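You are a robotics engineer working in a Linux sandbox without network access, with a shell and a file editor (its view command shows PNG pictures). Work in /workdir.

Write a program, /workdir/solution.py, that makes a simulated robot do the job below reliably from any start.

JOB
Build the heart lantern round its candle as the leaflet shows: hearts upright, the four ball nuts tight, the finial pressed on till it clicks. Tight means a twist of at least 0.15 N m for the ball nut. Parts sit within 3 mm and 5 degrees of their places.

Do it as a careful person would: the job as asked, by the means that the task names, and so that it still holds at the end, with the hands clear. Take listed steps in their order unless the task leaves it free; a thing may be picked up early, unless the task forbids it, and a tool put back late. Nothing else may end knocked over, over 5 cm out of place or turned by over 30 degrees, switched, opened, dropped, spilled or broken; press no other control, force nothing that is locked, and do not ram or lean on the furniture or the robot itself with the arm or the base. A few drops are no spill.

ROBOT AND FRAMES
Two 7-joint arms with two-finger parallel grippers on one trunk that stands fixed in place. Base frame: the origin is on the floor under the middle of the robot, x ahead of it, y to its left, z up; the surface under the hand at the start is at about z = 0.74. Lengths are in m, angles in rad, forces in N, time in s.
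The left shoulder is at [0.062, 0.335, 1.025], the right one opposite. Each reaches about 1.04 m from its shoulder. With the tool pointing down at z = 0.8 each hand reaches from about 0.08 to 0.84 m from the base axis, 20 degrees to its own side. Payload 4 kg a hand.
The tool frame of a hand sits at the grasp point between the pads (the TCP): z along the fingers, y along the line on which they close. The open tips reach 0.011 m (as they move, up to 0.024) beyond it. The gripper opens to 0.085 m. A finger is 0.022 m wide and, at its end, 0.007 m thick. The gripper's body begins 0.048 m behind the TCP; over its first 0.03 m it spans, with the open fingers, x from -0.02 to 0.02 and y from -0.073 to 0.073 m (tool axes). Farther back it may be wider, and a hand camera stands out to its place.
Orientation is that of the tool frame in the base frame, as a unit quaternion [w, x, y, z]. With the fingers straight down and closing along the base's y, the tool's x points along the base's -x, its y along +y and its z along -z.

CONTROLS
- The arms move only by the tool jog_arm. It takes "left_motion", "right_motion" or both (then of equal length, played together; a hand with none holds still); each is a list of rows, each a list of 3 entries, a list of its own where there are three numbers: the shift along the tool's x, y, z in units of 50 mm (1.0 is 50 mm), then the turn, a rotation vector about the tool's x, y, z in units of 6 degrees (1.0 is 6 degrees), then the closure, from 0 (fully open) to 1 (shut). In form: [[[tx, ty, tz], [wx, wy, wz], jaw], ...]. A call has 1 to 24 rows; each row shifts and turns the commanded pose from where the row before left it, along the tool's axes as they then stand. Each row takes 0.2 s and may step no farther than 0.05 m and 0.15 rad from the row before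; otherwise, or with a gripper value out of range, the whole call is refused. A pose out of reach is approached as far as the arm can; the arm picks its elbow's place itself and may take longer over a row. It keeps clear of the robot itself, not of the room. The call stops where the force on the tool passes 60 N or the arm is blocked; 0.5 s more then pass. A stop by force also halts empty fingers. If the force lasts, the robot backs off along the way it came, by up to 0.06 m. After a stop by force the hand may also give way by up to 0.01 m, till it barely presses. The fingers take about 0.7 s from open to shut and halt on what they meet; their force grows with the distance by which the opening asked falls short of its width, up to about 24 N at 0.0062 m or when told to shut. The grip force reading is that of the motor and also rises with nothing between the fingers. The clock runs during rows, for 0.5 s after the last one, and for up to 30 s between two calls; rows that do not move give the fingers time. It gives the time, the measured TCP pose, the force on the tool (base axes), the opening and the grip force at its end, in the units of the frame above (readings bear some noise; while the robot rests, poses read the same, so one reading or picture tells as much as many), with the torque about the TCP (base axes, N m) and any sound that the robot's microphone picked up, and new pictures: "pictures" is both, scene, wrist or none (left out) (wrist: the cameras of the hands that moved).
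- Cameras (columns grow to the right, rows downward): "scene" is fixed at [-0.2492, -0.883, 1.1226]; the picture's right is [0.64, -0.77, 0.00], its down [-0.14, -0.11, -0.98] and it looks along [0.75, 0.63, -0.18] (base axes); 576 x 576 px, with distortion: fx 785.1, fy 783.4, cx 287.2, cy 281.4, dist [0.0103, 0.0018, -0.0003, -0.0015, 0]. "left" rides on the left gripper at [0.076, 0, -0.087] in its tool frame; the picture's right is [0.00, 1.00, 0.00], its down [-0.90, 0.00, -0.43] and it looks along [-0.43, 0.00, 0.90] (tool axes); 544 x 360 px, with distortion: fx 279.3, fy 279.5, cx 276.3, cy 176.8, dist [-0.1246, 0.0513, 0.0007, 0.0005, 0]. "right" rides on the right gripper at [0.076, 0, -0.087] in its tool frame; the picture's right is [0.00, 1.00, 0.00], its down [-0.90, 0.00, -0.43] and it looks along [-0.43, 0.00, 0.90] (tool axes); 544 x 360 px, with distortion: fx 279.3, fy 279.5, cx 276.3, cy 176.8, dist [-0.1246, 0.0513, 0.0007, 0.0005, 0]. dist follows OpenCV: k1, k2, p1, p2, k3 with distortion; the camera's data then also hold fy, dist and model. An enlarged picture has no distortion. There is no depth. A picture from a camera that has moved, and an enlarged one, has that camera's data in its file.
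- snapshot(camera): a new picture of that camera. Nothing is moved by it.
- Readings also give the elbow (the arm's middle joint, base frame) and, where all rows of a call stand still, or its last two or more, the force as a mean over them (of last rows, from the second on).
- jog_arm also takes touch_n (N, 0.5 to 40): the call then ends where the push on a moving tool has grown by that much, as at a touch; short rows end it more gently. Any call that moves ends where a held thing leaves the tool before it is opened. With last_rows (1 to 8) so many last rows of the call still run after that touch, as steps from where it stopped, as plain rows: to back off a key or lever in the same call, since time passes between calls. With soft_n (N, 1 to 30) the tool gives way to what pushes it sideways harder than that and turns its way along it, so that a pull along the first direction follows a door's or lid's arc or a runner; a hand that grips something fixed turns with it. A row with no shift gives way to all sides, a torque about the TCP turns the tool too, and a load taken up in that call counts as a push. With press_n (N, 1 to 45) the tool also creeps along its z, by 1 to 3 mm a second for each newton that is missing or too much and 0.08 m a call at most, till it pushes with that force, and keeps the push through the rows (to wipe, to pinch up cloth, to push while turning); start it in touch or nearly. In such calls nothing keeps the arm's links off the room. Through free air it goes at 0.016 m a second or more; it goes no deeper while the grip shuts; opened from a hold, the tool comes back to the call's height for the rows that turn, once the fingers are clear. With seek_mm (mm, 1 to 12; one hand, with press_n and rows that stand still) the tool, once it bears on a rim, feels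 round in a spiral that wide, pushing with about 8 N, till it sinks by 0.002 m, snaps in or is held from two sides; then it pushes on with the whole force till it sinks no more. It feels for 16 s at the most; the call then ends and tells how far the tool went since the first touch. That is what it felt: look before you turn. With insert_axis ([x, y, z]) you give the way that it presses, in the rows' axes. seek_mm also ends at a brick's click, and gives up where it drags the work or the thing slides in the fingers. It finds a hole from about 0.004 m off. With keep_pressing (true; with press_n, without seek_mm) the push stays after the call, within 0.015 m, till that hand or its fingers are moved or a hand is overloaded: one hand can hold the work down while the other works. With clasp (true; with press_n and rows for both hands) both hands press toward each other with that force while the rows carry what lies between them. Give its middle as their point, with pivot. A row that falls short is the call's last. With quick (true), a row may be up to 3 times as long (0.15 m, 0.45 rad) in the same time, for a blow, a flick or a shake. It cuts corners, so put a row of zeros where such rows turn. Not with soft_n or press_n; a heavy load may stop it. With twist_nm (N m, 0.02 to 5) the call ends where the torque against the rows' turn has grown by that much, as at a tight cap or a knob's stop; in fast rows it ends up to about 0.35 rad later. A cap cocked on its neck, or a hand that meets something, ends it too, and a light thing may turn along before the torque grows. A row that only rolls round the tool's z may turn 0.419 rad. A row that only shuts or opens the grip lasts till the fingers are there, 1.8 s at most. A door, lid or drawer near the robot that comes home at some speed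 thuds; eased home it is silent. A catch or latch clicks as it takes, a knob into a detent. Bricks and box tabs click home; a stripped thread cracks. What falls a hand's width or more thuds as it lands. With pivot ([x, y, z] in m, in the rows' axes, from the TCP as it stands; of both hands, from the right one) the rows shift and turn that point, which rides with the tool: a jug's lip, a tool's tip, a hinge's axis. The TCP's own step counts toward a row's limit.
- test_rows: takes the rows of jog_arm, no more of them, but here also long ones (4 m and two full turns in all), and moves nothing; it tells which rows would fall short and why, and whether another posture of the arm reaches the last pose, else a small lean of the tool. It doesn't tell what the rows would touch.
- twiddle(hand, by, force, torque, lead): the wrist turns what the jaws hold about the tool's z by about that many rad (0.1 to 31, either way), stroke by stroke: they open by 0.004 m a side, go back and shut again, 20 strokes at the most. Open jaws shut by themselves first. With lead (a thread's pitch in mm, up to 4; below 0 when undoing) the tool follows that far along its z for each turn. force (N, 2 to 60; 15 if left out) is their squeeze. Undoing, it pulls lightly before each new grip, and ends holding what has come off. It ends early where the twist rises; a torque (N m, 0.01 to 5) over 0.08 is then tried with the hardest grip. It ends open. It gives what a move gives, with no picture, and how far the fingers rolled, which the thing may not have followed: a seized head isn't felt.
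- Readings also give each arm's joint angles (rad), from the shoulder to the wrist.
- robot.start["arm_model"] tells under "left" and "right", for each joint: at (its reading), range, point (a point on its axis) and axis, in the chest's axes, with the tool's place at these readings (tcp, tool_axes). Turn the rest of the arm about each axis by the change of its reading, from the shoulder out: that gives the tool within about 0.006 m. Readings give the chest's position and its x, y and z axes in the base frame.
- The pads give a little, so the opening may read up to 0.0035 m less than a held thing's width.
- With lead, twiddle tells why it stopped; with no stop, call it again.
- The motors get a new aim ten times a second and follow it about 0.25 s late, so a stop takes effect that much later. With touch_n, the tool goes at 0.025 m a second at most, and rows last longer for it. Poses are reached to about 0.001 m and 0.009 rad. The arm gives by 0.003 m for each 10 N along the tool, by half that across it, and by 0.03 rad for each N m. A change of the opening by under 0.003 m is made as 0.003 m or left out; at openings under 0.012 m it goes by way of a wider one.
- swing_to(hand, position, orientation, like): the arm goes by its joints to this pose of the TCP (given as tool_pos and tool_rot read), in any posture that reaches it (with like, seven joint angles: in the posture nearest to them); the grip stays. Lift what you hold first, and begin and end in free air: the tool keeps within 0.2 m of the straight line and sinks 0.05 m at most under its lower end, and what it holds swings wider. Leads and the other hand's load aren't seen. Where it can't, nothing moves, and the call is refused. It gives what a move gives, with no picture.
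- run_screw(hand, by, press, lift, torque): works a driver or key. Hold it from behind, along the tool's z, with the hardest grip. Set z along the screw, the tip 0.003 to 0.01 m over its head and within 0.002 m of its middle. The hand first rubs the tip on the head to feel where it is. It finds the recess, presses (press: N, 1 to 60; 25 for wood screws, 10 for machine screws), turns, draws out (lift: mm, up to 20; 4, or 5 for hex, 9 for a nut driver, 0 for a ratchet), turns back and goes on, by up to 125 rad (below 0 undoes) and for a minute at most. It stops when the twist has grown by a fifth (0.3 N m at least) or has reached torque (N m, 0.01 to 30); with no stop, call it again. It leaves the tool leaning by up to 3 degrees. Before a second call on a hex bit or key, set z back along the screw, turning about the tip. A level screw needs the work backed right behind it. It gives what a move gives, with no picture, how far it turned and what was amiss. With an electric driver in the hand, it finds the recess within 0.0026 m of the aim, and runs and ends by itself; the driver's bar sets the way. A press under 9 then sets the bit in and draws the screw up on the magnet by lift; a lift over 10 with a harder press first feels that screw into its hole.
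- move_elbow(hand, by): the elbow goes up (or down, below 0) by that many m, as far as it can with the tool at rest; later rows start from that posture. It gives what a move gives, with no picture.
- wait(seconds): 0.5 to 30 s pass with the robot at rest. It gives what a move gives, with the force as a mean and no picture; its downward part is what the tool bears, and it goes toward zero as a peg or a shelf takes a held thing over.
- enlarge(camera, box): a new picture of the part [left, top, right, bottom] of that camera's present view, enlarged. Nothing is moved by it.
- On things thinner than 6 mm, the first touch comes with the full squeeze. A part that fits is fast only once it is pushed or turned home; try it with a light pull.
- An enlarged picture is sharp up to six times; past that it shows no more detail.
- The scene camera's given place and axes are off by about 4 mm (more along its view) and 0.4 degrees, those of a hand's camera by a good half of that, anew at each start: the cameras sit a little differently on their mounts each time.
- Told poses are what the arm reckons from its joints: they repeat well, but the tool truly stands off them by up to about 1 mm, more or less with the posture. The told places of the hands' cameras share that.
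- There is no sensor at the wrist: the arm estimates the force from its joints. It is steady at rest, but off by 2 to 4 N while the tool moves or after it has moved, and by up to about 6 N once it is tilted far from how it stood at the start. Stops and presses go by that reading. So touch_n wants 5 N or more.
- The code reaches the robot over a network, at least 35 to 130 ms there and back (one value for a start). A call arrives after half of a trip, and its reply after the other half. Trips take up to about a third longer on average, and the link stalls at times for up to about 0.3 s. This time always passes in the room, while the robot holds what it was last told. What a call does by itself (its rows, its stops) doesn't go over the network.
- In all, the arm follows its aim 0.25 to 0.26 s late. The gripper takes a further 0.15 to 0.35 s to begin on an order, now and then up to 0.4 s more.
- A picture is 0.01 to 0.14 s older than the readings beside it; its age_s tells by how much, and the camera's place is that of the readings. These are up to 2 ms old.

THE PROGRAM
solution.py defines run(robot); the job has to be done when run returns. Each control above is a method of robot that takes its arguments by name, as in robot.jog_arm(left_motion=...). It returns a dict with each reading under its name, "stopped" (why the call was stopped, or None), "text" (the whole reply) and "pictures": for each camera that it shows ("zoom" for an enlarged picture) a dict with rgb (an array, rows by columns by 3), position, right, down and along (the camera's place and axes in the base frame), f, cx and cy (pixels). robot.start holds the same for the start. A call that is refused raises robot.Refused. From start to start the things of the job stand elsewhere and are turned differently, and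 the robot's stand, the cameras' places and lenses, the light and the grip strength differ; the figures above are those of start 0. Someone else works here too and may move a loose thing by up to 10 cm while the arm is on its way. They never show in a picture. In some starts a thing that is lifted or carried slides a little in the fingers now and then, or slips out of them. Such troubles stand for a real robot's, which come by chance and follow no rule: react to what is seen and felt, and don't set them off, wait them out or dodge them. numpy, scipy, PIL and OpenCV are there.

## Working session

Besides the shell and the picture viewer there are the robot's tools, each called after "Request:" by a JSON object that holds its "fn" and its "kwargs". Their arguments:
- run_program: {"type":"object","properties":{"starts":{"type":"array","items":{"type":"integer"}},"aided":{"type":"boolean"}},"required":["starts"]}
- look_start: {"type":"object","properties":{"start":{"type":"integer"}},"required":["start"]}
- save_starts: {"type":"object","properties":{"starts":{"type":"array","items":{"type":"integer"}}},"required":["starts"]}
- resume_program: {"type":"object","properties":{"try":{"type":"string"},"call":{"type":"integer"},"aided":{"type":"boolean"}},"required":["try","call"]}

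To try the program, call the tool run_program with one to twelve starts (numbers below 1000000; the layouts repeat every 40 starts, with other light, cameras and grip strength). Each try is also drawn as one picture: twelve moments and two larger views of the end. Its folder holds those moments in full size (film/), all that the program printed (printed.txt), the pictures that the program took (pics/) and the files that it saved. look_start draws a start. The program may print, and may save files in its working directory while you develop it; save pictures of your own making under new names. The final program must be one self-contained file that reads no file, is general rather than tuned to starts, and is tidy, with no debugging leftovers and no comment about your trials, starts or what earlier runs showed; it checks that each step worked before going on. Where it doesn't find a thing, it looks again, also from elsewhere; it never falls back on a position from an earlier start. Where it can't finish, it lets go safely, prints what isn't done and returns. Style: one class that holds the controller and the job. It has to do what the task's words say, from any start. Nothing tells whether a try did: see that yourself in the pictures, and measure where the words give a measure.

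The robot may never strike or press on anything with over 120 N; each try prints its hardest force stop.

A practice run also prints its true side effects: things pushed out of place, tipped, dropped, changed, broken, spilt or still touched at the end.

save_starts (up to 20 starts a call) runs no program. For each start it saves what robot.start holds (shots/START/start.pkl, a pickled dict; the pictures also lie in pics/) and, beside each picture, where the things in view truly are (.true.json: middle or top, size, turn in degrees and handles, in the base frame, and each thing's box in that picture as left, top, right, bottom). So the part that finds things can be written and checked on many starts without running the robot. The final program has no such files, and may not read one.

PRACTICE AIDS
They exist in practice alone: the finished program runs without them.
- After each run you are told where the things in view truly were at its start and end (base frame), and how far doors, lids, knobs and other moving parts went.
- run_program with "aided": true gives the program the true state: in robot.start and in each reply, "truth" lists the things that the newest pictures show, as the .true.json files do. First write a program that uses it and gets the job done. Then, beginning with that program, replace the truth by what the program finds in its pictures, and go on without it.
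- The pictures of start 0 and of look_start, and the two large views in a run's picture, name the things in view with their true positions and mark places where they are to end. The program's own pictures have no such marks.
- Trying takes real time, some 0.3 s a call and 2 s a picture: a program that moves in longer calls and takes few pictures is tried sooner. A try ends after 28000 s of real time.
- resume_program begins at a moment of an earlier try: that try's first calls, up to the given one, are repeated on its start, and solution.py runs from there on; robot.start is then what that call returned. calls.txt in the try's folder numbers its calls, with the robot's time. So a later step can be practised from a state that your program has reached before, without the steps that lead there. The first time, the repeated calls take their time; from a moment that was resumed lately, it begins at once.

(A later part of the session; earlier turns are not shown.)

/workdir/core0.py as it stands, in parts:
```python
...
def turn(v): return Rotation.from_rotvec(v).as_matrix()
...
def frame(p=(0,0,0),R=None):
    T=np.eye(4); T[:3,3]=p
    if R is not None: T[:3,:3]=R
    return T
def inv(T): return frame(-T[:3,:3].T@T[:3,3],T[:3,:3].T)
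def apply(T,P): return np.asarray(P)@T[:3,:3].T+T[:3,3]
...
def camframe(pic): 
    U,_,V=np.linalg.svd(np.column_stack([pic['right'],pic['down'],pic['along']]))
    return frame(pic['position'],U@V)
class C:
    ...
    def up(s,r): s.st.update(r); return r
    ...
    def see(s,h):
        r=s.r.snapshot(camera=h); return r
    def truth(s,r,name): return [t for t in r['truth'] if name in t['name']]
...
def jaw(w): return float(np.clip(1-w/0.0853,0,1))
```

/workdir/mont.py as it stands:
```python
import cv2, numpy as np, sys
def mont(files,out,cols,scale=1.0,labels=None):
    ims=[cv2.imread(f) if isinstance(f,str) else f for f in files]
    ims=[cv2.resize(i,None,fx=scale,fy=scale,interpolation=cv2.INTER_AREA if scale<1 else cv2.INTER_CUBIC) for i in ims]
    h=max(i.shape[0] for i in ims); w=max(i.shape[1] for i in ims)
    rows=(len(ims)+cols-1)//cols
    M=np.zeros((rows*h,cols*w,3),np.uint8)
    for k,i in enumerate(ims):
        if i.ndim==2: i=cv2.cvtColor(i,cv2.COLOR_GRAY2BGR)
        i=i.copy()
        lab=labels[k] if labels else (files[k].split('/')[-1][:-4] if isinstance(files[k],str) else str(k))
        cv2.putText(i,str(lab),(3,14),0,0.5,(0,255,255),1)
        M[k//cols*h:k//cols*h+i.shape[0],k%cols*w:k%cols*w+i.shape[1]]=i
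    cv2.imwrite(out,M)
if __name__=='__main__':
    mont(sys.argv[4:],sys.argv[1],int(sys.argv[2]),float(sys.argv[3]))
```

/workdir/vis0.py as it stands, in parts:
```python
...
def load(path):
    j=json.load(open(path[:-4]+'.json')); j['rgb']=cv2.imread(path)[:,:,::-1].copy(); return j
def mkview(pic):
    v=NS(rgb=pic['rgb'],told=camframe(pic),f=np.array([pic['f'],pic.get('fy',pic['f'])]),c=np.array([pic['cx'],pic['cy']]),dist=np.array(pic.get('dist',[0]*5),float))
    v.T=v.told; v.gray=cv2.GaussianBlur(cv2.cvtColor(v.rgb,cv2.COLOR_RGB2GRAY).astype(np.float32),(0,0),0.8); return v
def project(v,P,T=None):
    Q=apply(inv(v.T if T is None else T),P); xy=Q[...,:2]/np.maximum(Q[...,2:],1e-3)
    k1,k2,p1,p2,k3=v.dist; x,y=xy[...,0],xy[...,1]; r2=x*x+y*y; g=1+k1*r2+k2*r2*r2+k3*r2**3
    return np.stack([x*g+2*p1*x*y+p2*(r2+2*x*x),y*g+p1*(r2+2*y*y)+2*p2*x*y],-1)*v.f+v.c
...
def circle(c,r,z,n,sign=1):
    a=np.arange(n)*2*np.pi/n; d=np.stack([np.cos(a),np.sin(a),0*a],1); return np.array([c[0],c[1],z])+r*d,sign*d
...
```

View /workdir/v/a.png

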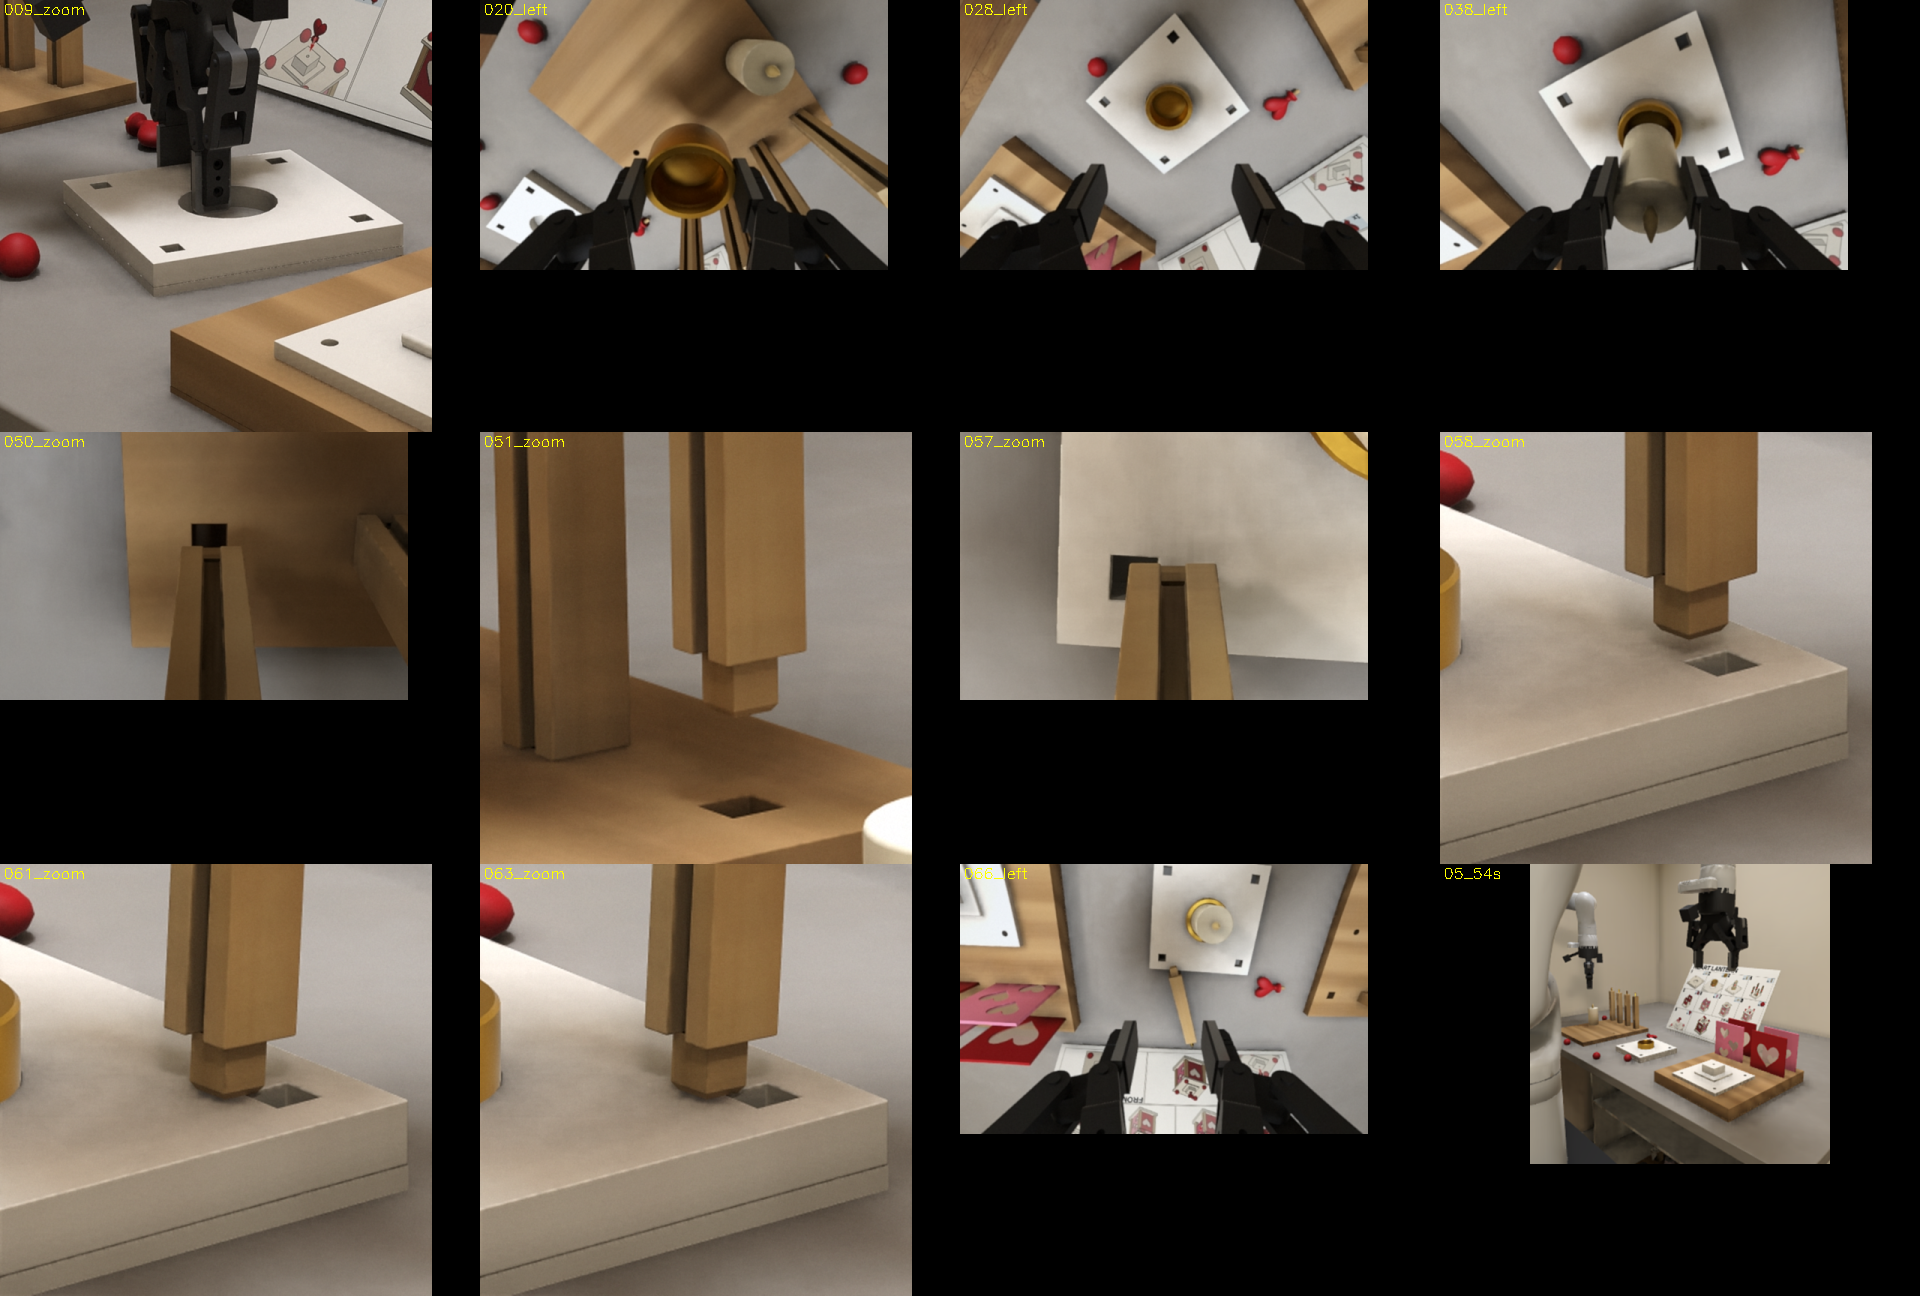

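```bash
cd /workdir
cat > t2.py <<'E'
from vis0 import *
import pickle
from mont import mont
def truth(i):
    T={}
    for c in('scene','left','right'):
        for t in json.load(open(f'shots/{i}/pics/000_{c}.true.json'))['things']: T[(t['name'],tuple(t['centre']))]=t
    return list(T.values())
def orth(v,F,hx,hy,res):
    X,Y=np.meshgrid(np.arange(hx,-hx,-res),np.arange(hy,-hy,-res),indexing='ij')
    P=apply(F,np.stack([X,Y,0*X],-1)); uv=project(v,P).astype(np.float32)
    Q=apply(inv(v.T),P); bad=np.hypot(Q[...,0],Q[...,1])>1.4*Q[...,2]; uv[bad]=-9
    return cv2.remap(v.rgb,uv[...,0],uv[...,1],cv2.INTER_LINEAR)
if __name__=='__main__':
    L=[];R=[];W=[]
    for i in range(20):
        s=pickle.load(open(f'shots/{i}/start.pkl','rb')); T=truth(i)
        vl,vr,vs=[mkview(s['pictures'][k]) for k in('left','right','scene')]
        ps=np.array(sorted([t['centre'] for t in T if 'post' in t['name']],key=lambda c:c[1])); d=ps[-1]-ps[0]; a=np.arctan2(-d[0],d[1])
        F=frame([*ps.mean(0)[:2],0.755],turn([0,0,a])); L.append(orth(vl,F@frame([-0.1,0,0]),.2,.2,.001))
        cup=[t for t in T if 'cup' in t['name']][0]
        pn=[t for t in T if 'panel' in t['name']]; roof=[t for t in T if 'roof' in t['name']][0]
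        c=np.mean([t['centre'] for t in pn],0); G=frame([*c[:2],0.77],turn([0,0,np.radians(roof['yaw']+90)])); R.append(orth(vr,G@frame([-0.1,0,0]),.2,.2,.001))
        if i<3: print(np.round(apply(inv(F),ps),4)[:,:2].tolist(),np.round(apply(inv(F),cup['centre']),4),[(t['name'][:3],np.round(apply(inv(G),t['centre']),3)[:2].tolist()) for t in pn],np.round(apply(inv(G),roof['centre']),3))
        if i%2==0:
            C0=frame([0.65,0.1,0.74]); a=orth(vl,C0,.4,.75,.0025); b=orth(vr,C0,.4,.75,.0025); a[:,320:]=b[:,320:]
            for x in np.arange(.3,1.01,.1): cv2.line(a,(0,int((1.05-x)/.0025)),(12,int((1.05-x)/.0025)),(0,255,0),1)
            for y in np.arange(-.6,.81,.1): cv2.line(a,(int((.85-y)/.0025),305),(int((.85-y)/.0025),320),(0,255,0) if abs(y)>.01 else (255,0,0),1)
            W.append(a[:,:,::-1].copy())
    def med(A):
        A=np.array(A,float); A[A.sum(-1)==0]=np.nan; return np.nan_to_num(np.nanmedian(A,0)).astype(np.uint8)[:,:,::-1].copy()
    l,r=med(L),med(R)
    for m in (l,r):
        s=(m[...,2].astype(float)-m[...,0])/(m[...,2]+1.)
        col=np.where(s[300,:]>0.3)[0]; print('y',0.2-col[0]*.001,0.2-col[-1]*.001)
        for k in (110,290,200,172,230):
            row=np.where(s[:,k]>0.3)[0]; print(' x',round(0.1-row[0]*.001,3),round(0.1-row[-1]*.001,3),end='')
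    mont(W+[l[:320],r[40:360]],'v/a.png',3,0.9)
E
python3 t2.py 2>&1 | grep -v Warn
```

```text
[[-0.0, -0.0873], [-0.0004, -0.0289], [0.0004, 0.0289], [-0.0, 0.0873]] [-0.0953 -0.0009  0.014 ] [('red', [0.028, 0.064]), ('pin', [0.027, -0.065]), ('red', [-0.028, -0.064]), ('pin', [-0.027, 0.065])] [-0.16   0.002  0.017]
[[0.0, -0.087], [-0.0003, -0.029], [0.0003, 0.029], [0.0, 0.087]] [-0.095  -0.0002  0.014 ] [('red', [0.028, 0.064]), ('pin', [0.027, -0.064]), ('red', [-0.028, -0.064]), ('pin', [-0.027, 0.063])] [-0.159 -0.001  0.017]
[[-0.0002, -0.087], [0.0001, -0.029], [0.0004, 0.029], [-0.0002, 0.087]] [-0.0953 -0.0001  0.014 ] [('red', [0.028, 0.064]), ('pin', [0.027, -0.064]), ('red', [-0.028, -0.064]), ('pin', [-0.027, 0.064])] [-0.159  0.001  0.017]
y 0.115 -0.11499999999999999
 x 0.072 -0.244 x 0.052 -0.24 x 0.039 -0.241 x 0.096 -0.299 x 0.083 -0.241y 0.132 -0.125
 x 0.096 -0.254 x 0.071 -0.254 x 0.1 -0.254 x 0.1 -0.254 x 0.1 -0.255
```

View /workdir/v/a.png

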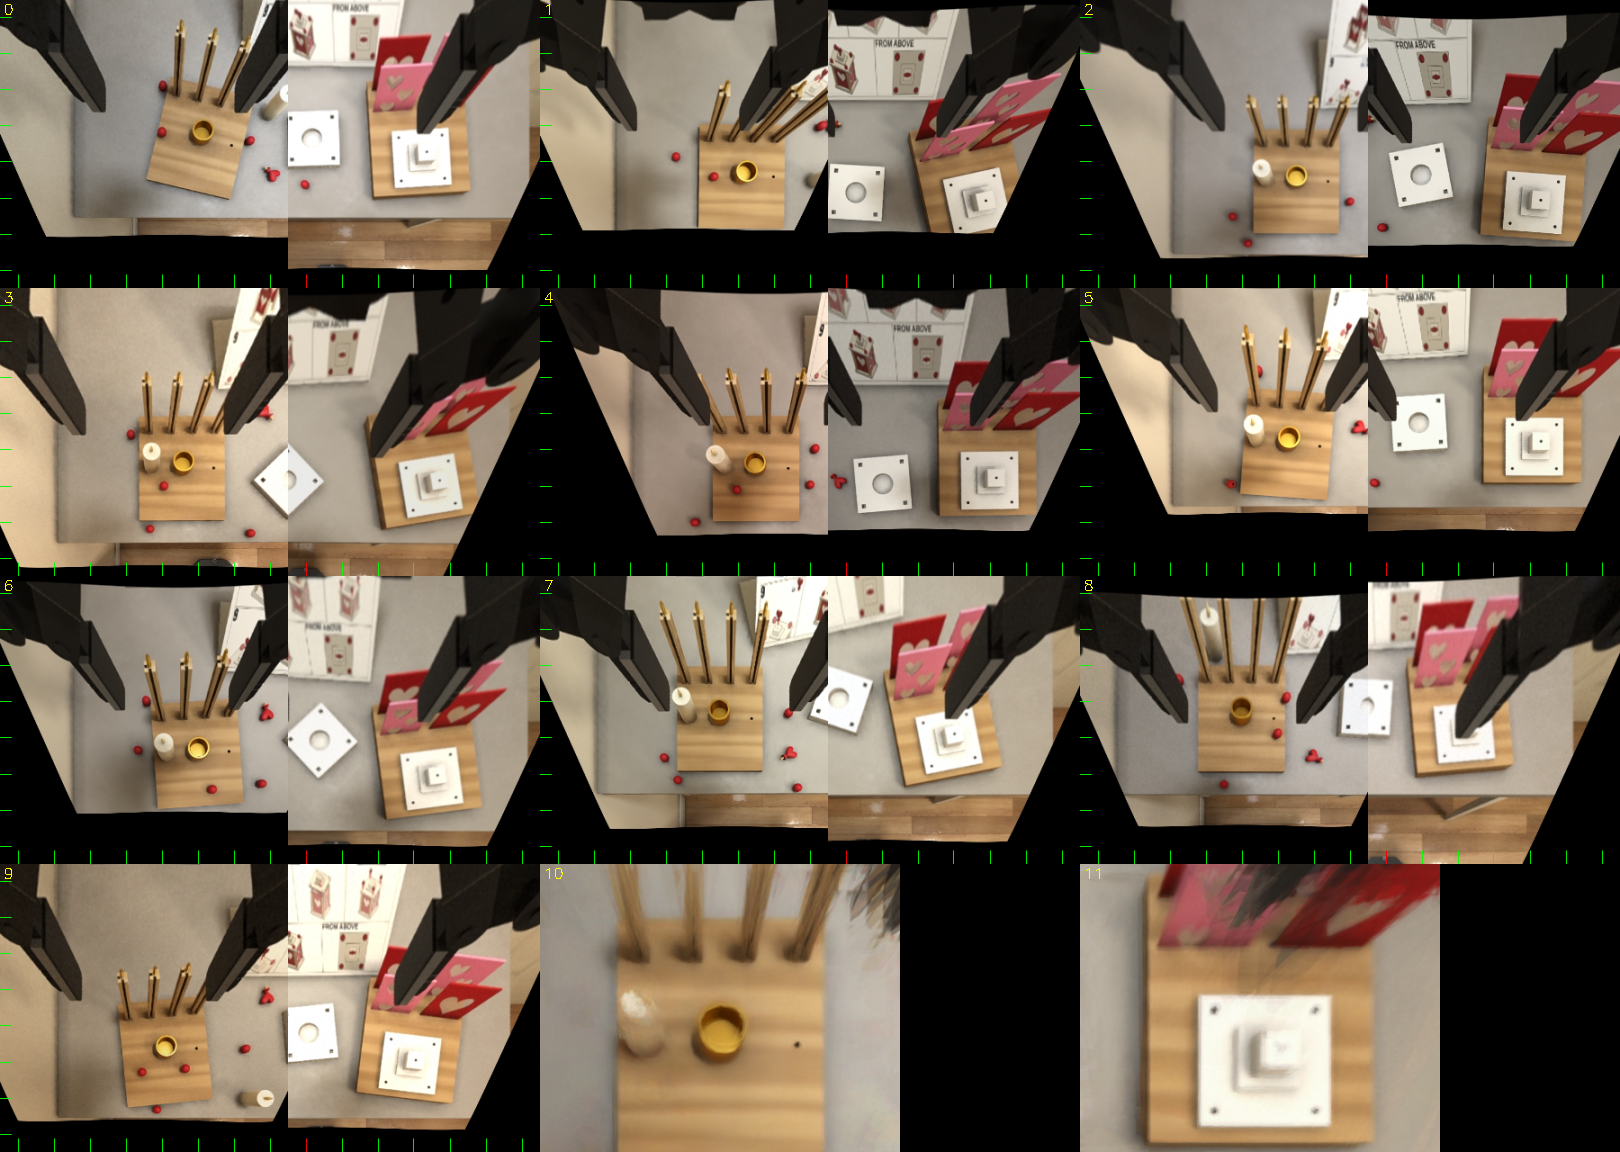

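```bash
cd /workdir
mkdir -p src ckpt; cat > src/10_head.py <<'E'
"""Builds the heart lantern round its candle, step by step as the leaflet shows."""

from itertools import product
from types import SimpleNamespace

import cv2
import numpy as np
from scipy.ndimage import map_coordinates
from scipy.optimize import least_squares
from scipy.spatial.transform import Rotation

MM = 0.001
DEG = np.pi / 180
UP = np.array([0.0, 0.0, 1.0])
TABLE = 0.74
HANDS = ("left", "right")


# ---------------------------------------------------------------- geometry

def turn(vector):
    return Rotation.from_rotvec(vector).as_matrix()


def turn_of(matrix):
    return Rotation.from_matrix(matrix[:3, :3]).as_rotvec()


def frame(place=(0, 0, 0), rotation=None, yaw=0.0):
    pose = np.eye(4)
    pose[:3, :3] = turn(yaw * UP) if rotation is None else rotation
    pose[:3, 3] = place
    return pose


def inverse(pose):
    return frame(-pose[:3, :3].T @ pose[:3, 3], pose[:3, :3].T)


def apply(pose, points):
    return np.asarray(points) @ pose[:3, :3].T + pose[:3, 3]


def raised(pose, height):
    return frame(height * UP) @ pose


def yaw_of(pose):
    return np.arctan2(pose[1, 0], pose[0, 0])


def tilt_of(pose):
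    return np.arccos(np.clip(pose[2, 2], -1, 1))


def wrap(angle, period=2 * np.pi):
    return (angle + period / 2) % period - period / 2


def apart(a, b):
    """Level distance between two poses."""
    return np.linalg.norm(a[:2, 3] - b[:2, 3])


def align(a, b):
    """The smallest rotation that turns direction a into direction b."""
    axis = np.cross(a, b)
    size = np.linalg.norm(axis)
    return turn(axis / max(size, 1e-12) * np.arctan2(size, np.dot(a, b)))


def downward(place, yaw=0.0, pitch=0.0):
    """A tool pose with the fingers down; a positive pitch lowers the camera's side."""
    return frame(place, turn(yaw * UP) @ turn([0, np.pi - pitch, 0]))


def disc(radius, z=0.0, x=0.0, y=0.0, count=48):
    angle = np.arange(count) * 2 * np.pi / count
    return np.column_stack([x + radius * np.cos(angle), y + radius * np.sin(angle),
                            np.full(count, z)]) * MM


def corners(xs, ys, zs):
    return np.array(list(product(xs, ys, zs)), float) * MM


def square(half, z=0.0, x=0.0, y=0.0):
    return corners((x - half, x + half), (y - half, y + half), (z,))


def ball(radius, count=500):
    z = (2 * np.arange(count) + 1) / count - 1
    angle, ring = np.arange(count) * np.pi * (3 - 5 ** 0.5), np.sqrt(1 - z * z)
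    return np.column_stack([ring * np.cos(angle), ring * np.sin(angle), z]) * radius * MM


def block(xs, ys, zs, rounding=0.0):
    """A solid between these bounds (mm), its upright edges rounded: (middle, half size, rounding)."""
    low, high = np.sort([xs, ys, zs], axis=1).T * MM
    return (low + high) / 2, (high - low) / 2, rounding * MM


def pillar(half, zs, rounded=False):
    return block((-half, half), (-half, half), zs, half if rounded else 0.0)


def filling(solid, spacing=0.009):
    """Points all over a solid's surface."""
    middle, half, rounding = solid
    points = np.array(list(product(*[np.linspace(-h, h, int(2 * h / spacing) + 2) for h in half])))
    points = points[(abs(points) > half - 1e-9).any(1)]
    if rounding:
        points[:, :2] *= rounding / np.maximum(np.hypot(*points[:, :2].T), rounding)[:, None]
    return points + middle


def distance(points, pose, solid):
    """Signed distance of points from a solid that stands at pose."""
    middle, half, rounding = solid
    out = abs(apply(inverse(pose), points) - middle) - half
    flat = out[..., :2] + rounding
    side = np.linalg.norm(np.maximum(flat, 0), axis=-1) + np.minimum(flat.max(-1), 0) - rounding
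    return (np.hypot(np.maximum(side, 0), np.maximum(out[..., 2], 0))
            + np.minimum(np.maximum(side, out[..., 2]), 0))


def shadowed(eye, points, pose, solid, margin):
    """Which points a solid hides from the eye."""
    middle, half, _ = solid
    start = apply(inverse(pose), eye) - middle
    ray = apply(inverse(pose), points) - middle - start + 1e-12
    a, b = (-half - margin - start) / ray, (half + margin - start) / ray
    enter, leave = np.minimum(a, b).max(-1), np.maximum(a, b).min(-1)
    return (enter < leave) & (leave > 0) & (enter < 1 - 3 * margin / np.linalg.norm(ray, axis=-1))


# ---------------------------------------------------------------- the gripper

OPENING = 0.0853
CAMERA = frame([0.0757, 0, -0.0866], turn([0, -25.5 * DEG, 0]) @ turn(90 * DEG * UP))


def tip_reach(width):
    """How far the fingertips reach beyond the TCP at this opening."""
    return np.sqrt(0.0575 ** 2 - (width / 2 - 0.0057) ** 2) - 0.033


def hand_solids(width):
    """The fingers, palm, cameras and wrist, in the tool frame."""
    pad, tip = width / 2 / MM, tip_reach(width) / MM
    knuckle = 64 + 10 * width / OPENING
    solids = [block((-21, 21), (-43, 43), (-103, -48)), pillar(39, (-220, -103), True),
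              block((-56, -32), (-18, 18), (-121, -82)), block((30, 100), (-14, 14), (-125, -86)),
              block((30, 82), (-47, 47), (-173, -148)), pillar(47, (-350, -220), True)]
    for side in (-1, 1):
        for half, inner, outer, zs in ((11, pad, pad + 7.5, (tip - 38, tip)),
                                       (11, pad + 7, pad + 14, (tip - 38, tip - 6)),
                                       (20, max(pad - 4, 1), pad + 14, (tip - 68, tip - 38)),
                                       (14, pad, min(pad + 36, knuckle), (tip - 62, tip - 38)),
                                       (14, 35, knuckle, (-98, tip - 62))):
            solids.append(block((-half, half), (side * inner, side * outer), zs))
    return solids

E
cat > src/20_kit.py <<'E'

# ---------------------------------------------------------------- the kit (mm)
# A part's origin is the middle of its foot; a nut's is the middle of its ball, and the
# finial's lies between its lobes. A post's grooves face its +x and +y, a panel's front its -y.

CORNERS = [(-55, -55), (55, -55), (55, 55), (-55, 55)]
PANEL = [block((-50.5, 50.5), (-2, 2), (0, 128))]
SOLIDS = {
    "post rack": [block((-140, 140), (-115, 115), (0, 15))],
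    "panel rack": [block((-155, 155), (-125, 125), (0, 30))],
    "base": [pillar(72, (0, 18))],
    "cup": [pillar(27, (0, 29), True)],
    "candle": [pillar(20, (0, 70), True), pillar(5, (70, 89), True)],
    "post": [pillar(5, (0, 12)), pillar(9, (12, 141)), pillar(3, (141, 156), True)],
    "red panel": PANEL,
    "pink panel": PANEL,
    "roof": [pillar(72, (0, 8)), pillar(31, (8, 14)), pillar(18, (14, 34))],
    "nut": [pillar(12, (-9, 12), True)],
    "finial": [block((-18, 18), (-7, 7), (-12, 11)), pillar(8, (-28, -12), True),
               pillar(3, (-40, -28), True)],
}

# Outlines to be found in pictures: (points whose convex outline it is, colour, +1 where the
# inside has more of that colour, -1 where it has less, 0 where either may be).
OUTLINES = {
    "base": [(square(72, 18), "white", 1), (disc(27.6, 18), "white", -1)]
    + [(square(5.3, 18, x, y), "white", -1) for x, y in CORNERS],
}
COLOURS = {"white": (0, 0.3, 0.7), "warm": (1, 0, -1), "red": (1, -1, 0), "light": (0.4, 0.4, 0.2)}


class Trouble(Exception):
    """A step didn't work out."""

E
cat > src/30_motion.py <<'E'

class LanternBuilder:
    """The controller and the job."""

    def __init__(self, robot):
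        self.robot = robot
        self.reading = dict(robot.start)
        self.aim = {hand: self.tool(hand) for hand in HANDS}
        self.jaw = {hand: 0.0 for hand in HANDS}
        self.mount = {hand: np.eye(4) for hand in HANDS}
        self.held = {hand: None for hand in HANDS}
        self.things = []
        self.fixtures = []
        chest = frame(self.reading["chest position"], np.array(self.reading["chest axes"]).T)
        model = self.reading["arm_model"]
        self.shoulder = {hand: apply(chest, model[hand]["point"][1]) for hand in HANDS}
        chain = np.array(model["left"]["point"][1::2] + [model["left"]["tcp"]])
        self.links = np.linalg.norm(np.diff(chain, axis=0), axis=1)

    # ------------------------------------------------------------ readings

    def call(self, control, **arguments):
        reply = getattr(self.robot, control)(**arguments)
        self.reading.update(reply)
        return reply

    def tool(self, hand):
        w, x, y, z = self.reading[hand + "_tool_rot"]
        return frame(self.reading[hand + "_tool_pos"], Rotation.from_quat([x, y, z, w]).as_matrix())

    def width(self, hand):
        return self.reading[hand + "_grip_width"]

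    def force(self, hand):
        return np.array(self.reading[hand + "_contact_force"])

    # ------------------------------------------------------------ reach and room

    def stretch(self, hand, pose):
        """From the shoulder to the wrist."""
        return apply(pose, -self.links[2] * UP) - self.shoulder[hand]

    def posture(self, hand, pose):
        """The joint angles that reach a pose with the elbow up."""
        upper, fore = self.links[:2]
        way = self.stretch(hand, pose)
        span = np.clip(np.linalg.norm(way), upper - fore + MM, upper + fore - MM)
        heading = np.arctan2(way[1], way[0])
        bend = np.arccos((span ** 2 - upper ** 2 - fore ** 2) / (2 * upper * fore))
        lift = (np.arctan2(np.hypot(*way[:2]), way[2])
                - np.arccos((upper ** 2 + span ** 2 - fore ** 2) / (2 * upper * span)))
        wrist = (turn(heading * UP) @ turn([0, lift + bend, 0])).T @ pose[:3, :3]
        side = 1 if hand == "left" else -1
        return np.array([-side * heading, lift, 0, bend, side * np.arctan2(wrist[1, 2], wrist[0, 2]),
                         tilt_of(wrist), side * np.arctan2(-wrist[2, 1], wrist[2, 0])])

    def slack(self, hand, pose):
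        """How much farther the wrist could reach."""
        return self.links[:2].sum() - 0.011 - np.linalg.norm(self.stretch(hand, pose))

    def reaches(self, hand, pose):
        if self.slack(hand, pose) < 0:
            return False
        joints = abs(self.posture(hand, pose))
        return joints[3] < 2.3 and joints[4] < 2.0 and 0.3 < joints[5] < 1.9 and joints[6] < 2.65

    def leaned(self, hand, pose):
        """The pose with the wrist leant toward the shoulder as far as the reach demands."""
        for _ in range(40):
            if self.slack(hand, pose) >= 0:
                break
            axis = np.cross(pose[:3, 2], pose[:3, 3] - self.shoulder[hand])
            pose = frame(pose[:3, 3], turn(axis / np.linalg.norm(axis) * DEG) @ pose[:3, :3])
        return pose

    def obstacles(self, without=()):
        """(pose, solid) of all that stands about."""
        skipped = [*without, *self.held.values()]
        return self.fixtures + [(thing.pose, solid) for thing in self.things
                                if not any(thing is other for other in skipped)
                                for solid in SOLIDS[thing.kind]]

    def body(self, width, thing=None, grip=None):
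        """Points on the hand and on what it holds, in the tool frame."""
        points = [filling(solid) for solid in hand_solids(width)]
        if thing:
            points += [apply(grip, filling(solid)) for solid in SOLIDS[thing.kind]]
        return np.vstack(points)

    def clearance(self, poses, body, without=(), enough=0.03):
        """The least distance between a body at these poses and the things about."""
        points = np.vstack([apply(pose, body) for pose in poses])
        least = enough
        for pose, solid in self.obstacles(without):
            middle, size = apply(pose, solid[0]), abs(pose[:3, :3]) @ solid[1] + enough
            near = points[points[:, 2] < middle[2] + size[2]]
            near = near[(abs(near - middle) < size).all(1)]
            if len(near):
                least = min(least, distance(near, pose, solid).min())
        return least

    # ------------------------------------------------------------ moving

    def between(self, hand, start, goal, step):
        """Poses from start to goal; the wrist rolls the way that its joint allows."""
        def split(pose):
            lean = align(-UP, pose[:3, 2])
            return np.r_[pose[:3, 3], turn_of(lean), yaw_of(lean.T @ pose[:3, :3])]

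        first, change = split(start), split(goal) - split(start)
        short = wrap(change[6])
        for roll in (short, short - np.copysign(2 * np.pi, short)):
            change[6] = roll
            count = int(max(np.linalg.norm(change[:3]) / step,
                            (np.linalg.norm(change[3:6]) + abs(roll)) / min(0.13, 6 * step))) + 1
            path = [frame(p[:3], turn(p[3:6]) @ turn(p[6] * UP) @ np.diag([1, -1, -1]))
                    for p in first + np.outer(np.arange(1, count + 1) / count, change)]
            wrist = [self.reading[hand + "_joint angles"][6]]
            wrist += [self.posture(hand, pose)[6] for pose in path]
            if abs(short) < 0.1 or abs(np.unwrap(wrist)[-1]) < np.pi:
                break
        return path

    def follow(self, hand, path, rest=0, **options):
        """Runs through the poses; gives the last reply."""
        rows, last = [], self.aim[hand]
        for pose in list(path) + [path[-1]] * rest:
            change = inverse(last) @ pose
            shift, spin = change[:3, 3], turn_of(change)
            parts = int(max(np.linalg.norm(shift) / 0.0495, np.linalg.norm(spin) / 0.148)) + 1
            rows += [[(turn(-spin * k / parts) @ shift / parts / 0.05).tolist(),
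                      (spin / parts / (6 * DEG)).tolist(), self.jaw[hand]] for k in range(parts)]
            last = pose
        for first in range(0, len(rows), 24):
            reply = self.call("jog_arm", **{hand + "_motion": rows[first:first + 24]}, **options)
            if reply["stopped"]:
                break
        error = inverse(last) @ self.tool(hand)
        astray = np.linalg.norm(error[:3, 3]) > 0.012 or np.linalg.norm(turn_of(error)) > 0.06
        self.aim[hand] = self.tool(hand) if reply["stopped"] or astray or "press_n" in options else last
        return reply

    def move(self, hand, goal, step=0.03, rest=0, **options):
        return self.follow(hand, self.between(hand, self.aim[hand], goal, step), rest, **options)

    def travel(self, hand, goal):
        """Up, across at the lowest height that clears everything, and down to the goal."""
        start, thing = self.aim[hand], self.held[hand]
        body = self.body(self.width(hand), thing, thing.grip if thing else None)
        for height in np.arange(max(start[2, 3], goal[2, 3]), 1.3, 0.02):
            over = [raised(pose, height - pose[2, 3]) for pose in (start, goal)]
            across = [self.leaned(hand, pose) for pose in self.between(hand, *over, 0.04)]
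            if self.clearance([self.leaned(hand, over[0])] + across, body) > 0.016:
                break
        legs = [self.between(hand, start, over[0], 0.035), across, self.between(hand, over[1], goal, 0.03)]
        for leg in legs:
            leg = [self.leaned(hand, pose) for pose in leg]
            if abs(leg[-1] - self.aim[hand]).max() < 1e-6:
                continue
            if self.follow(hand, leg)["stopped"]:
                raise Trouble(f"the {hand} hand was stopped on its way")
            if abs(self.reading[hand + "_joint angles"][2]) > 0.45 and self.reaches(hand, leg[-1]):
                self.call("move_elbow", hand=hand, by=0.2)
        error = inverse(self.leaned(hand, goal)) @ self.tool(hand)
        if np.linalg.norm(error[:3, 3]) > 0.006 or np.linalg.norm(turn_of(error)) > 0.04:
            raise Trouble(f"the {hand} hand didn't get to its place")

    def set_jaw(self, hand, width):
        """Opens or shuts the fingers; gives the opening that they come to."""
        self.jaw[hand] = float(np.clip(1 - width / OPENING, 0, 1))
        self.follow(hand, [self.aim[hand]])
        return self.width(hand)

    def park(self, hand):
        self.travel(hand, downward([0.45, 1.15 * self.shoulder[hand][1], 1.08], np.pi))

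E
cat > src/40_vision.py <<'E'
    # ------------------------------------------------------------ pictures

    def view_of(self, hand, picture):
        axes = np.column_stack([picture["right"], picture["down"], picture["along"]])
        told = frame(picture["position"], Rotation.from_matrix(axes).as_matrix())
        return SimpleNamespace(
            hand=hand, rgb=np.asarray(picture["rgb"], np.float32), told=told, eye=told @ self.mount[hand],
            tool=told @ inverse(CAMERA), width=self.width(hand), layers={},
            focus=np.array([picture["f"], picture.get("fy", picture["f"])]),
            middle=np.array([picture["cx"], picture["cy"]]), bend=np.array(picture.get("dist", [0] * 5)))

    def look(self, hand, point=None, half=0.04):
        """A picture of the hand's camera: the whole view, or enlarged round a point."""
        if point is None:
            return self.view_of(hand, self.call("snapshot", camera=hand)["pictures"][hand])
        whole = self.view_of(hand, self.robot.start["pictures"][hand])
        eye = self.tool(hand) @ CAMERA @ self.mount[hand]
        size = np.array(whole.rgb.shape[1::-1])
        reach = half * whole.focus[1] / max(apply(inverse(eye), point)[2], 0.02)
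        reach = np.clip(reach, size[1] / 12, size[1] / 2) * size / size[1]
        middle = np.clip(self.project(whole, point, eye), reach, size - reach)
        box = [int(round(value)) for value in (*(middle - reach), *(middle + reach))]
        return self.view_of(hand, self.call("enlarge", camera=hand, box=box)["pictures"]["zoom"])

    @staticmethod
    def project(view, points, eye=None):
        local = apply(inverse(view.eye if eye is None else eye), points)
        x, y = np.moveaxis(np.clip(local[..., :2] / np.maximum(local[..., 2:], MM), -3, 3), -1, 0)
        k1, k2, p1, p2, k3 = view.bend
        r2 = x * x + y * y
        gain = 1 + r2 * (k1 + r2 * (k2 + r2 * k3))
        return np.stack([x * gain + 2 * p1 * x * y + p2 * (r2 + 2 * x * x),
                         y * gain + 2 * p2 * x * y + p1 * (r2 + 2 * y * y)], -1) * view.focus + view.middle

    @staticmethod
    def layer(view, colour):
        if colour not in view.layers:
            view.layers[colour] = cv2.GaussianBlur(view.rgb @ np.float32(COLOURS[colour]), (0, 0), 0.9)
        return view.layers[colour]

    def visible(self, view, points, covers=()):
        """Which points are in the picture, behind neither the fingers nor the given solids."""
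        pixels, size = self.project(view, points), np.array(view.rgb.shape[1::-1])
        seen = ((pixels > 3) & (pixels < size - 4)).all(-1)
        for solid in hand_solids(view.width)[6:] + hand_solids(view.width)[:1]:
            seen[seen] = ~shadowed(view.eye[:3, 3], points[seen], view.tool, solid, 1.5 * MM)
        for pose, solid in covers:
            seen[seen] = ~shadowed(view.eye[:3, 3], points[seen], pose, solid, 0.7 * MM)
        return seen

    # ------------------------------------------------------------ fitting outlines to pictures

    def trace(self, view, cloud):
        """Points along the convex outline of a cloud, with the outward normals in the picture."""
        local = apply(inverse(view.eye), cloud)
        flat = local[:, :2] / np.maximum(local[:, 2:], MM) * view.focus
        ring = cv2.convexHull(flat.astype(np.float32), returnPoints=False)[:, 0]
        ring = np.r_[ring, ring[0]]
        run = np.r_[0, np.cumsum(np.linalg.norm(np.diff(flat[ring], axis=0), axis=1))]
        count = int(np.clip(run[-1] / 5, 12, 400))
        along = (np.arange(count) + 0.5) / count * run[-1]
        points, ahead, behind = (np.column_stack([np.interp(along + offset, run, cloud[ring, k], period=run[-1])
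                                                  for k in range(3)]) for offset in (0, 1.5, -1.5))
        tangent = self.project(view, ahead) - self.project(view, behind)
        normals = np.column_stack([tangent[:, 1], -tangent[:, 0]])
        return points, normals / np.maximum(np.linalg.norm(normals, axis=1), 1e-9)[:, None]

    def edges(self, view, outlines, pose, reach, covers):
        """Looks across the outlines for edges: rows of point, normal, pixel found, scale, strength."""
        rows = [np.zeros((0, 9))]
        for cloud, colour, sense in outlines:
            points, normals = self.trace(view, apply(pose, cloud))
            seen = self.visible(view, points, covers)
            if not seen.any():
                continue
            points, normals = points[seen], normals[seen]
            pixels = self.project(view, points)
            scale = apply(inverse(view.eye), points)[:, 2] / view.focus[0]
            span = np.ceil(max(reach / np.median(scale), 2.5))
            steps = np.arange(-span - 1.5, span + 1.6, 0.5)
            across = pixels[:, None] + steps[:, None] * normals[:, None]
            sideways = normals[:, None, ::-1] * [1, -1]
            profile = np.mean([map_coordinates(self.layer(view, colour), (across + k * sideways).T[::-1],
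                                               order=1, mode="nearest").T for k in (-1.5, 0, 1.5)], 0)
            slope, steps = profile[:, :-4] - profile[:, 4:], steps[2:-2]
            slope = slope * sense if sense else abs(slope)
            peaks = (slope[:, 1:-1] >= slope[:, :-2]) & (slope[:, 1:-1] > slope[:, 2:])
            liking = peaks * np.sqrt(np.maximum(slope[:, 1:-1], 0)) * np.exp(-(steps[1:-1] / span) ** 2)
            best, row = liking.argmax(1) + 1, np.arange(len(points))
            low, top, high = (slope[row, best + k] for k in (-1, 0, 1))
            offset = steps[best] + 0.25 * np.clip((low - high) / np.minimum(low - 2 * top + high, -1e-6), -1, 1)
            rows.append(np.column_stack([apply(inverse(pose), points), normals, pixels + offset[:, None] * normals,
                                         scale, top * (liking.max(1) > 0)]))
        return np.vstack(rows)

    def fit(self, views, outlines, pose, play, pivot=None, reach=0.004, covers=(), calibrate=False):
        """Fits outlines to pictures. play is how far (mm, degrees) the pose may be off along and about
        the pivot's axes. Gives the pose and the share of the outline in view that was found."""
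        pivot = frame(pose[:3, 3]) if pivot is None else pivot
        play = np.r_[play, [2.5, 2.5, 2.5, 0.3, 0.3, 0.3] if calibrate else [0] * 6] * np.repeat([MM, DEG] * 2, 3)
        free, relative = play > 0, inverse(pivot) @ pose

        def unpack(values):
            change = np.zeros(12)
            change[free] = values * play[free]
            return pivot @ frame(change[:3], turn(change[3:6])) @ relative, frame(change[6:9], turn(change[9:]))

        def misses(values, found):
            trial, mount = unpack(values)
            return np.concatenate([
                ((self.project(view, apply(trial, rows[:, :3]), view.told @ mount if calibrate else None)
                  - rows[:, 5:7]) * rows[:, 3:5]).sum(1) * rows[:, 7] for view, rows in zip(views, found)])

        def cost(values, found, slop):
            miss = misses(values, found) / slop
            return np.r_[np.sign(miss) * np.sqrt(np.log1p(miss ** 2)), values * 0.7]

        values = np.zeros(free.sum())
        for span in np.geomspace(reach, 0.8 * MM, 5):
            rows = [self.edges(view, outlines, pose, span, covers) for view in views]
            found = [part[part[:, 8] > 5] for part in rows]
            if sum(map(len, found)) < 8:
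                return pose, 0.0
            values = least_squares(cost, values, args=(found, span / 3), max_nfev=12).x
            pose, mount = unpack(values)
            if calibrate:
                self.mount[views[0].hand] = mount
                for view in views:
                    view.eye = view.told @ mount
        tolerance = np.maximum(0.5 * MM, 0.8 * np.concatenate([part[:, 7] for part in found]))
        return pose, np.sum(abs(misses(values, found)) < tolerance) / sum(map(len, rows))

E
cat > build.py <<'E'
import glob,sys
src=''.join(open(f).read() for f in sorted(glob.glob('/workdir/src/*.py')))
open('/workdir/lantern.py','w').write(src)
if len(sys.argv)>1:
    src+='\n\n'+open('/workdir/dev.py').read()+'\n\n'+open(sys.argv[1]).read()
open('/workdir/solution.py','w').write(src)
compile(src,'solution.py','exec')
E
cat > dev.py <<'E'
import pickle, time, os, sys, traceback
np.set_printoptions(suppress=True, linewidth=200)
def brief(T): return f"({T[0,3]*1e3:.1f},{T[1,3]*1e3:.1f},{T[2,3]*1e3:.1f}) y{np.degrees(yaw_of(T)):.1f} t{np.degrees(min(tilt_of(T),np.pi-tilt_of(T))):.1f}"
class Dev(LanternBuilder):
    ncall=0; nfit=0; verbose=True; draw=True
    def __init__(s,robot,resume=None):
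        s.t0=time.time()
        if resume:
            s.__dict__.update(pickle.load(open(f'/workdir/ckpt/{resume}.pkl','rb'))); s.robot=robot
            robot.start['pictures']=s.pics0; s.t0=time.time()
        else:
            LanternBuilder.__init__(s,robot); s.pics0=robot.start['pictures']
            s.tag='%d'%(abs(hash(tuple(robot.start['right_tool_pos'])))%1000)
    def save(s,name):
        d={k:v for k,v in s.__dict__.items() if k!='robot'}
        pickle.dump(d,open(f'ckpt_{name}.pkl','wb')); print(f'== CKPT {name} call {s.ncall} t {s.reading["t"]} real {time.time()-s.t0:.0f}')
    def call(s,control,**a):
        r=LanternBuilder.call(s,control,**a); s.ncall+=1
        if control in('snapshot','enlarge'): return r
        h=a.get('hand') or ('left' if 'left_motion' in a else 'right')
        ex={k:v for k,v in r.items() if k not in('text','pictures','t','stopped','truth') and not k.startswith(('left_','right_','chest','stopped')) and 'joints allow' not in k}
        opt={k:(round(v,3) if isinstance(v,float) else v) for k,v in a.items() if not k.endswith('motion') and k not in('hand','insert_axis','pivot')}
        if s.verbose or ex or r['stopped']:
            print(f"  #{s.ncall} t{r['t']:.0f} {h[0]} {'' if control=='jog_arm' else control}",brief(s.tool(h)),'F',r[h+'_contact_force'],'Mz',r[h+'_wrist_torque'][2],'w%.1f'%(r[h+'_grip_width']*1e3),'q%.1f,%.1f'%tuple(r[h+'_joint angles'][2::4]),opt or '',(r['stopped'] or '')[:110].replace('stopped in row','STOP').replace('the force on the tool changed by as much as was asked; the commanded pose now lies on ','touch ')[:90],ex or '')
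        return r
    def view_of(s,hand,picture):
        v=LanternBuilder.view_of(s,hand,picture); v.n=s.ncall; return v
    def fit(s,views,outlines,pose,play,pivot=None,reach=0.004,covers=(),**k):
        out=LanternBuilder.fit(s,views,outlines,pose,play,pivot,reach,covers,**k); s.nfit+=1
        who=sys._getframe(1).f_code.co_name
        d=inverse(frame(pose[:3,3]))@out[0]
        if s.verbose: print(f'  fit{s.nfit} {who} #{s.ncall}',brief(out[0]),'d',np.round(d[:3,3]*1e3,1),'q%.2f'%out[1])
        if s.draw:
            ims=[]
            for v in views[-2:]:
                im=cv2.resize(v.rgb[:,:,::-1].astype(np.uint8),None,fx=1.5,fy=1.5,interpolation=cv2.INTER_CUBIC)
                rows=s.edges(v,outlines,out[0],0.001,covers)
                for P,r in zip(s.project(v,apply(out[0],rows[:,:3])),rows):
                    ok=r[8]>5 and abs((P-r[5:7])@r[3:5])*r[7]<max(.0005,.8*r[7])
                    cv2.circle(im,tuple(np.int32(((P+.5)*1.5-.5)*16)),12,(0,255,0) if ok else (255,0,255),-1,cv2.LINE_AA,4)
                ims.append(im[:536])
            cv2.imwrite(f'fit{s.nfit:03d}_{who}.jpg',np.hstack(ims),[1,88])
        return out
    def scene(s,point,half):
        v=LanternBuilder.view_of(s,'left',s.pics0['scene']); u=s.project(v,np.array(point),v.told); r=half*v.focus[0]/apply(inverse(v.told),point)[2]
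        return s.call('enlarge',camera='scene',box=[int(np.clip(x,0,576)) for x in(u[0]-r,u[1]-r,u[0]+r,u[1]+r)])
    def truth(s,name,r=None): return [t for t in (r or s.reading).get('truth',[]) if t['name'].endswith(name)]
E
cat > x_survey.py <<'E'
def run(robot):
    s=Dev(robot); V=[]
    for h in HANDS: s.park(h)
    for h,ys in(('right',(-0.36,-0.14)),('left',(0.44,0.25,0.06))):
        for y in ys:
            s.travel(h,downward([0.56,y,1.11],np.pi,-25.5*DEG)); s.follow(h,[s.aim[h]]); V.append(s.look(h)); V[-1].truth=s.reading.get('truth')
        s.park(h)
    for v in V: v.rgb=v.rgb.astype(np.uint8)
    pickle.dump(V,open('survey.pkl','wb'))
    print(s.links,s.shoulder)
E
python3 build.py x_survey.py
```

```text
(no output)
```

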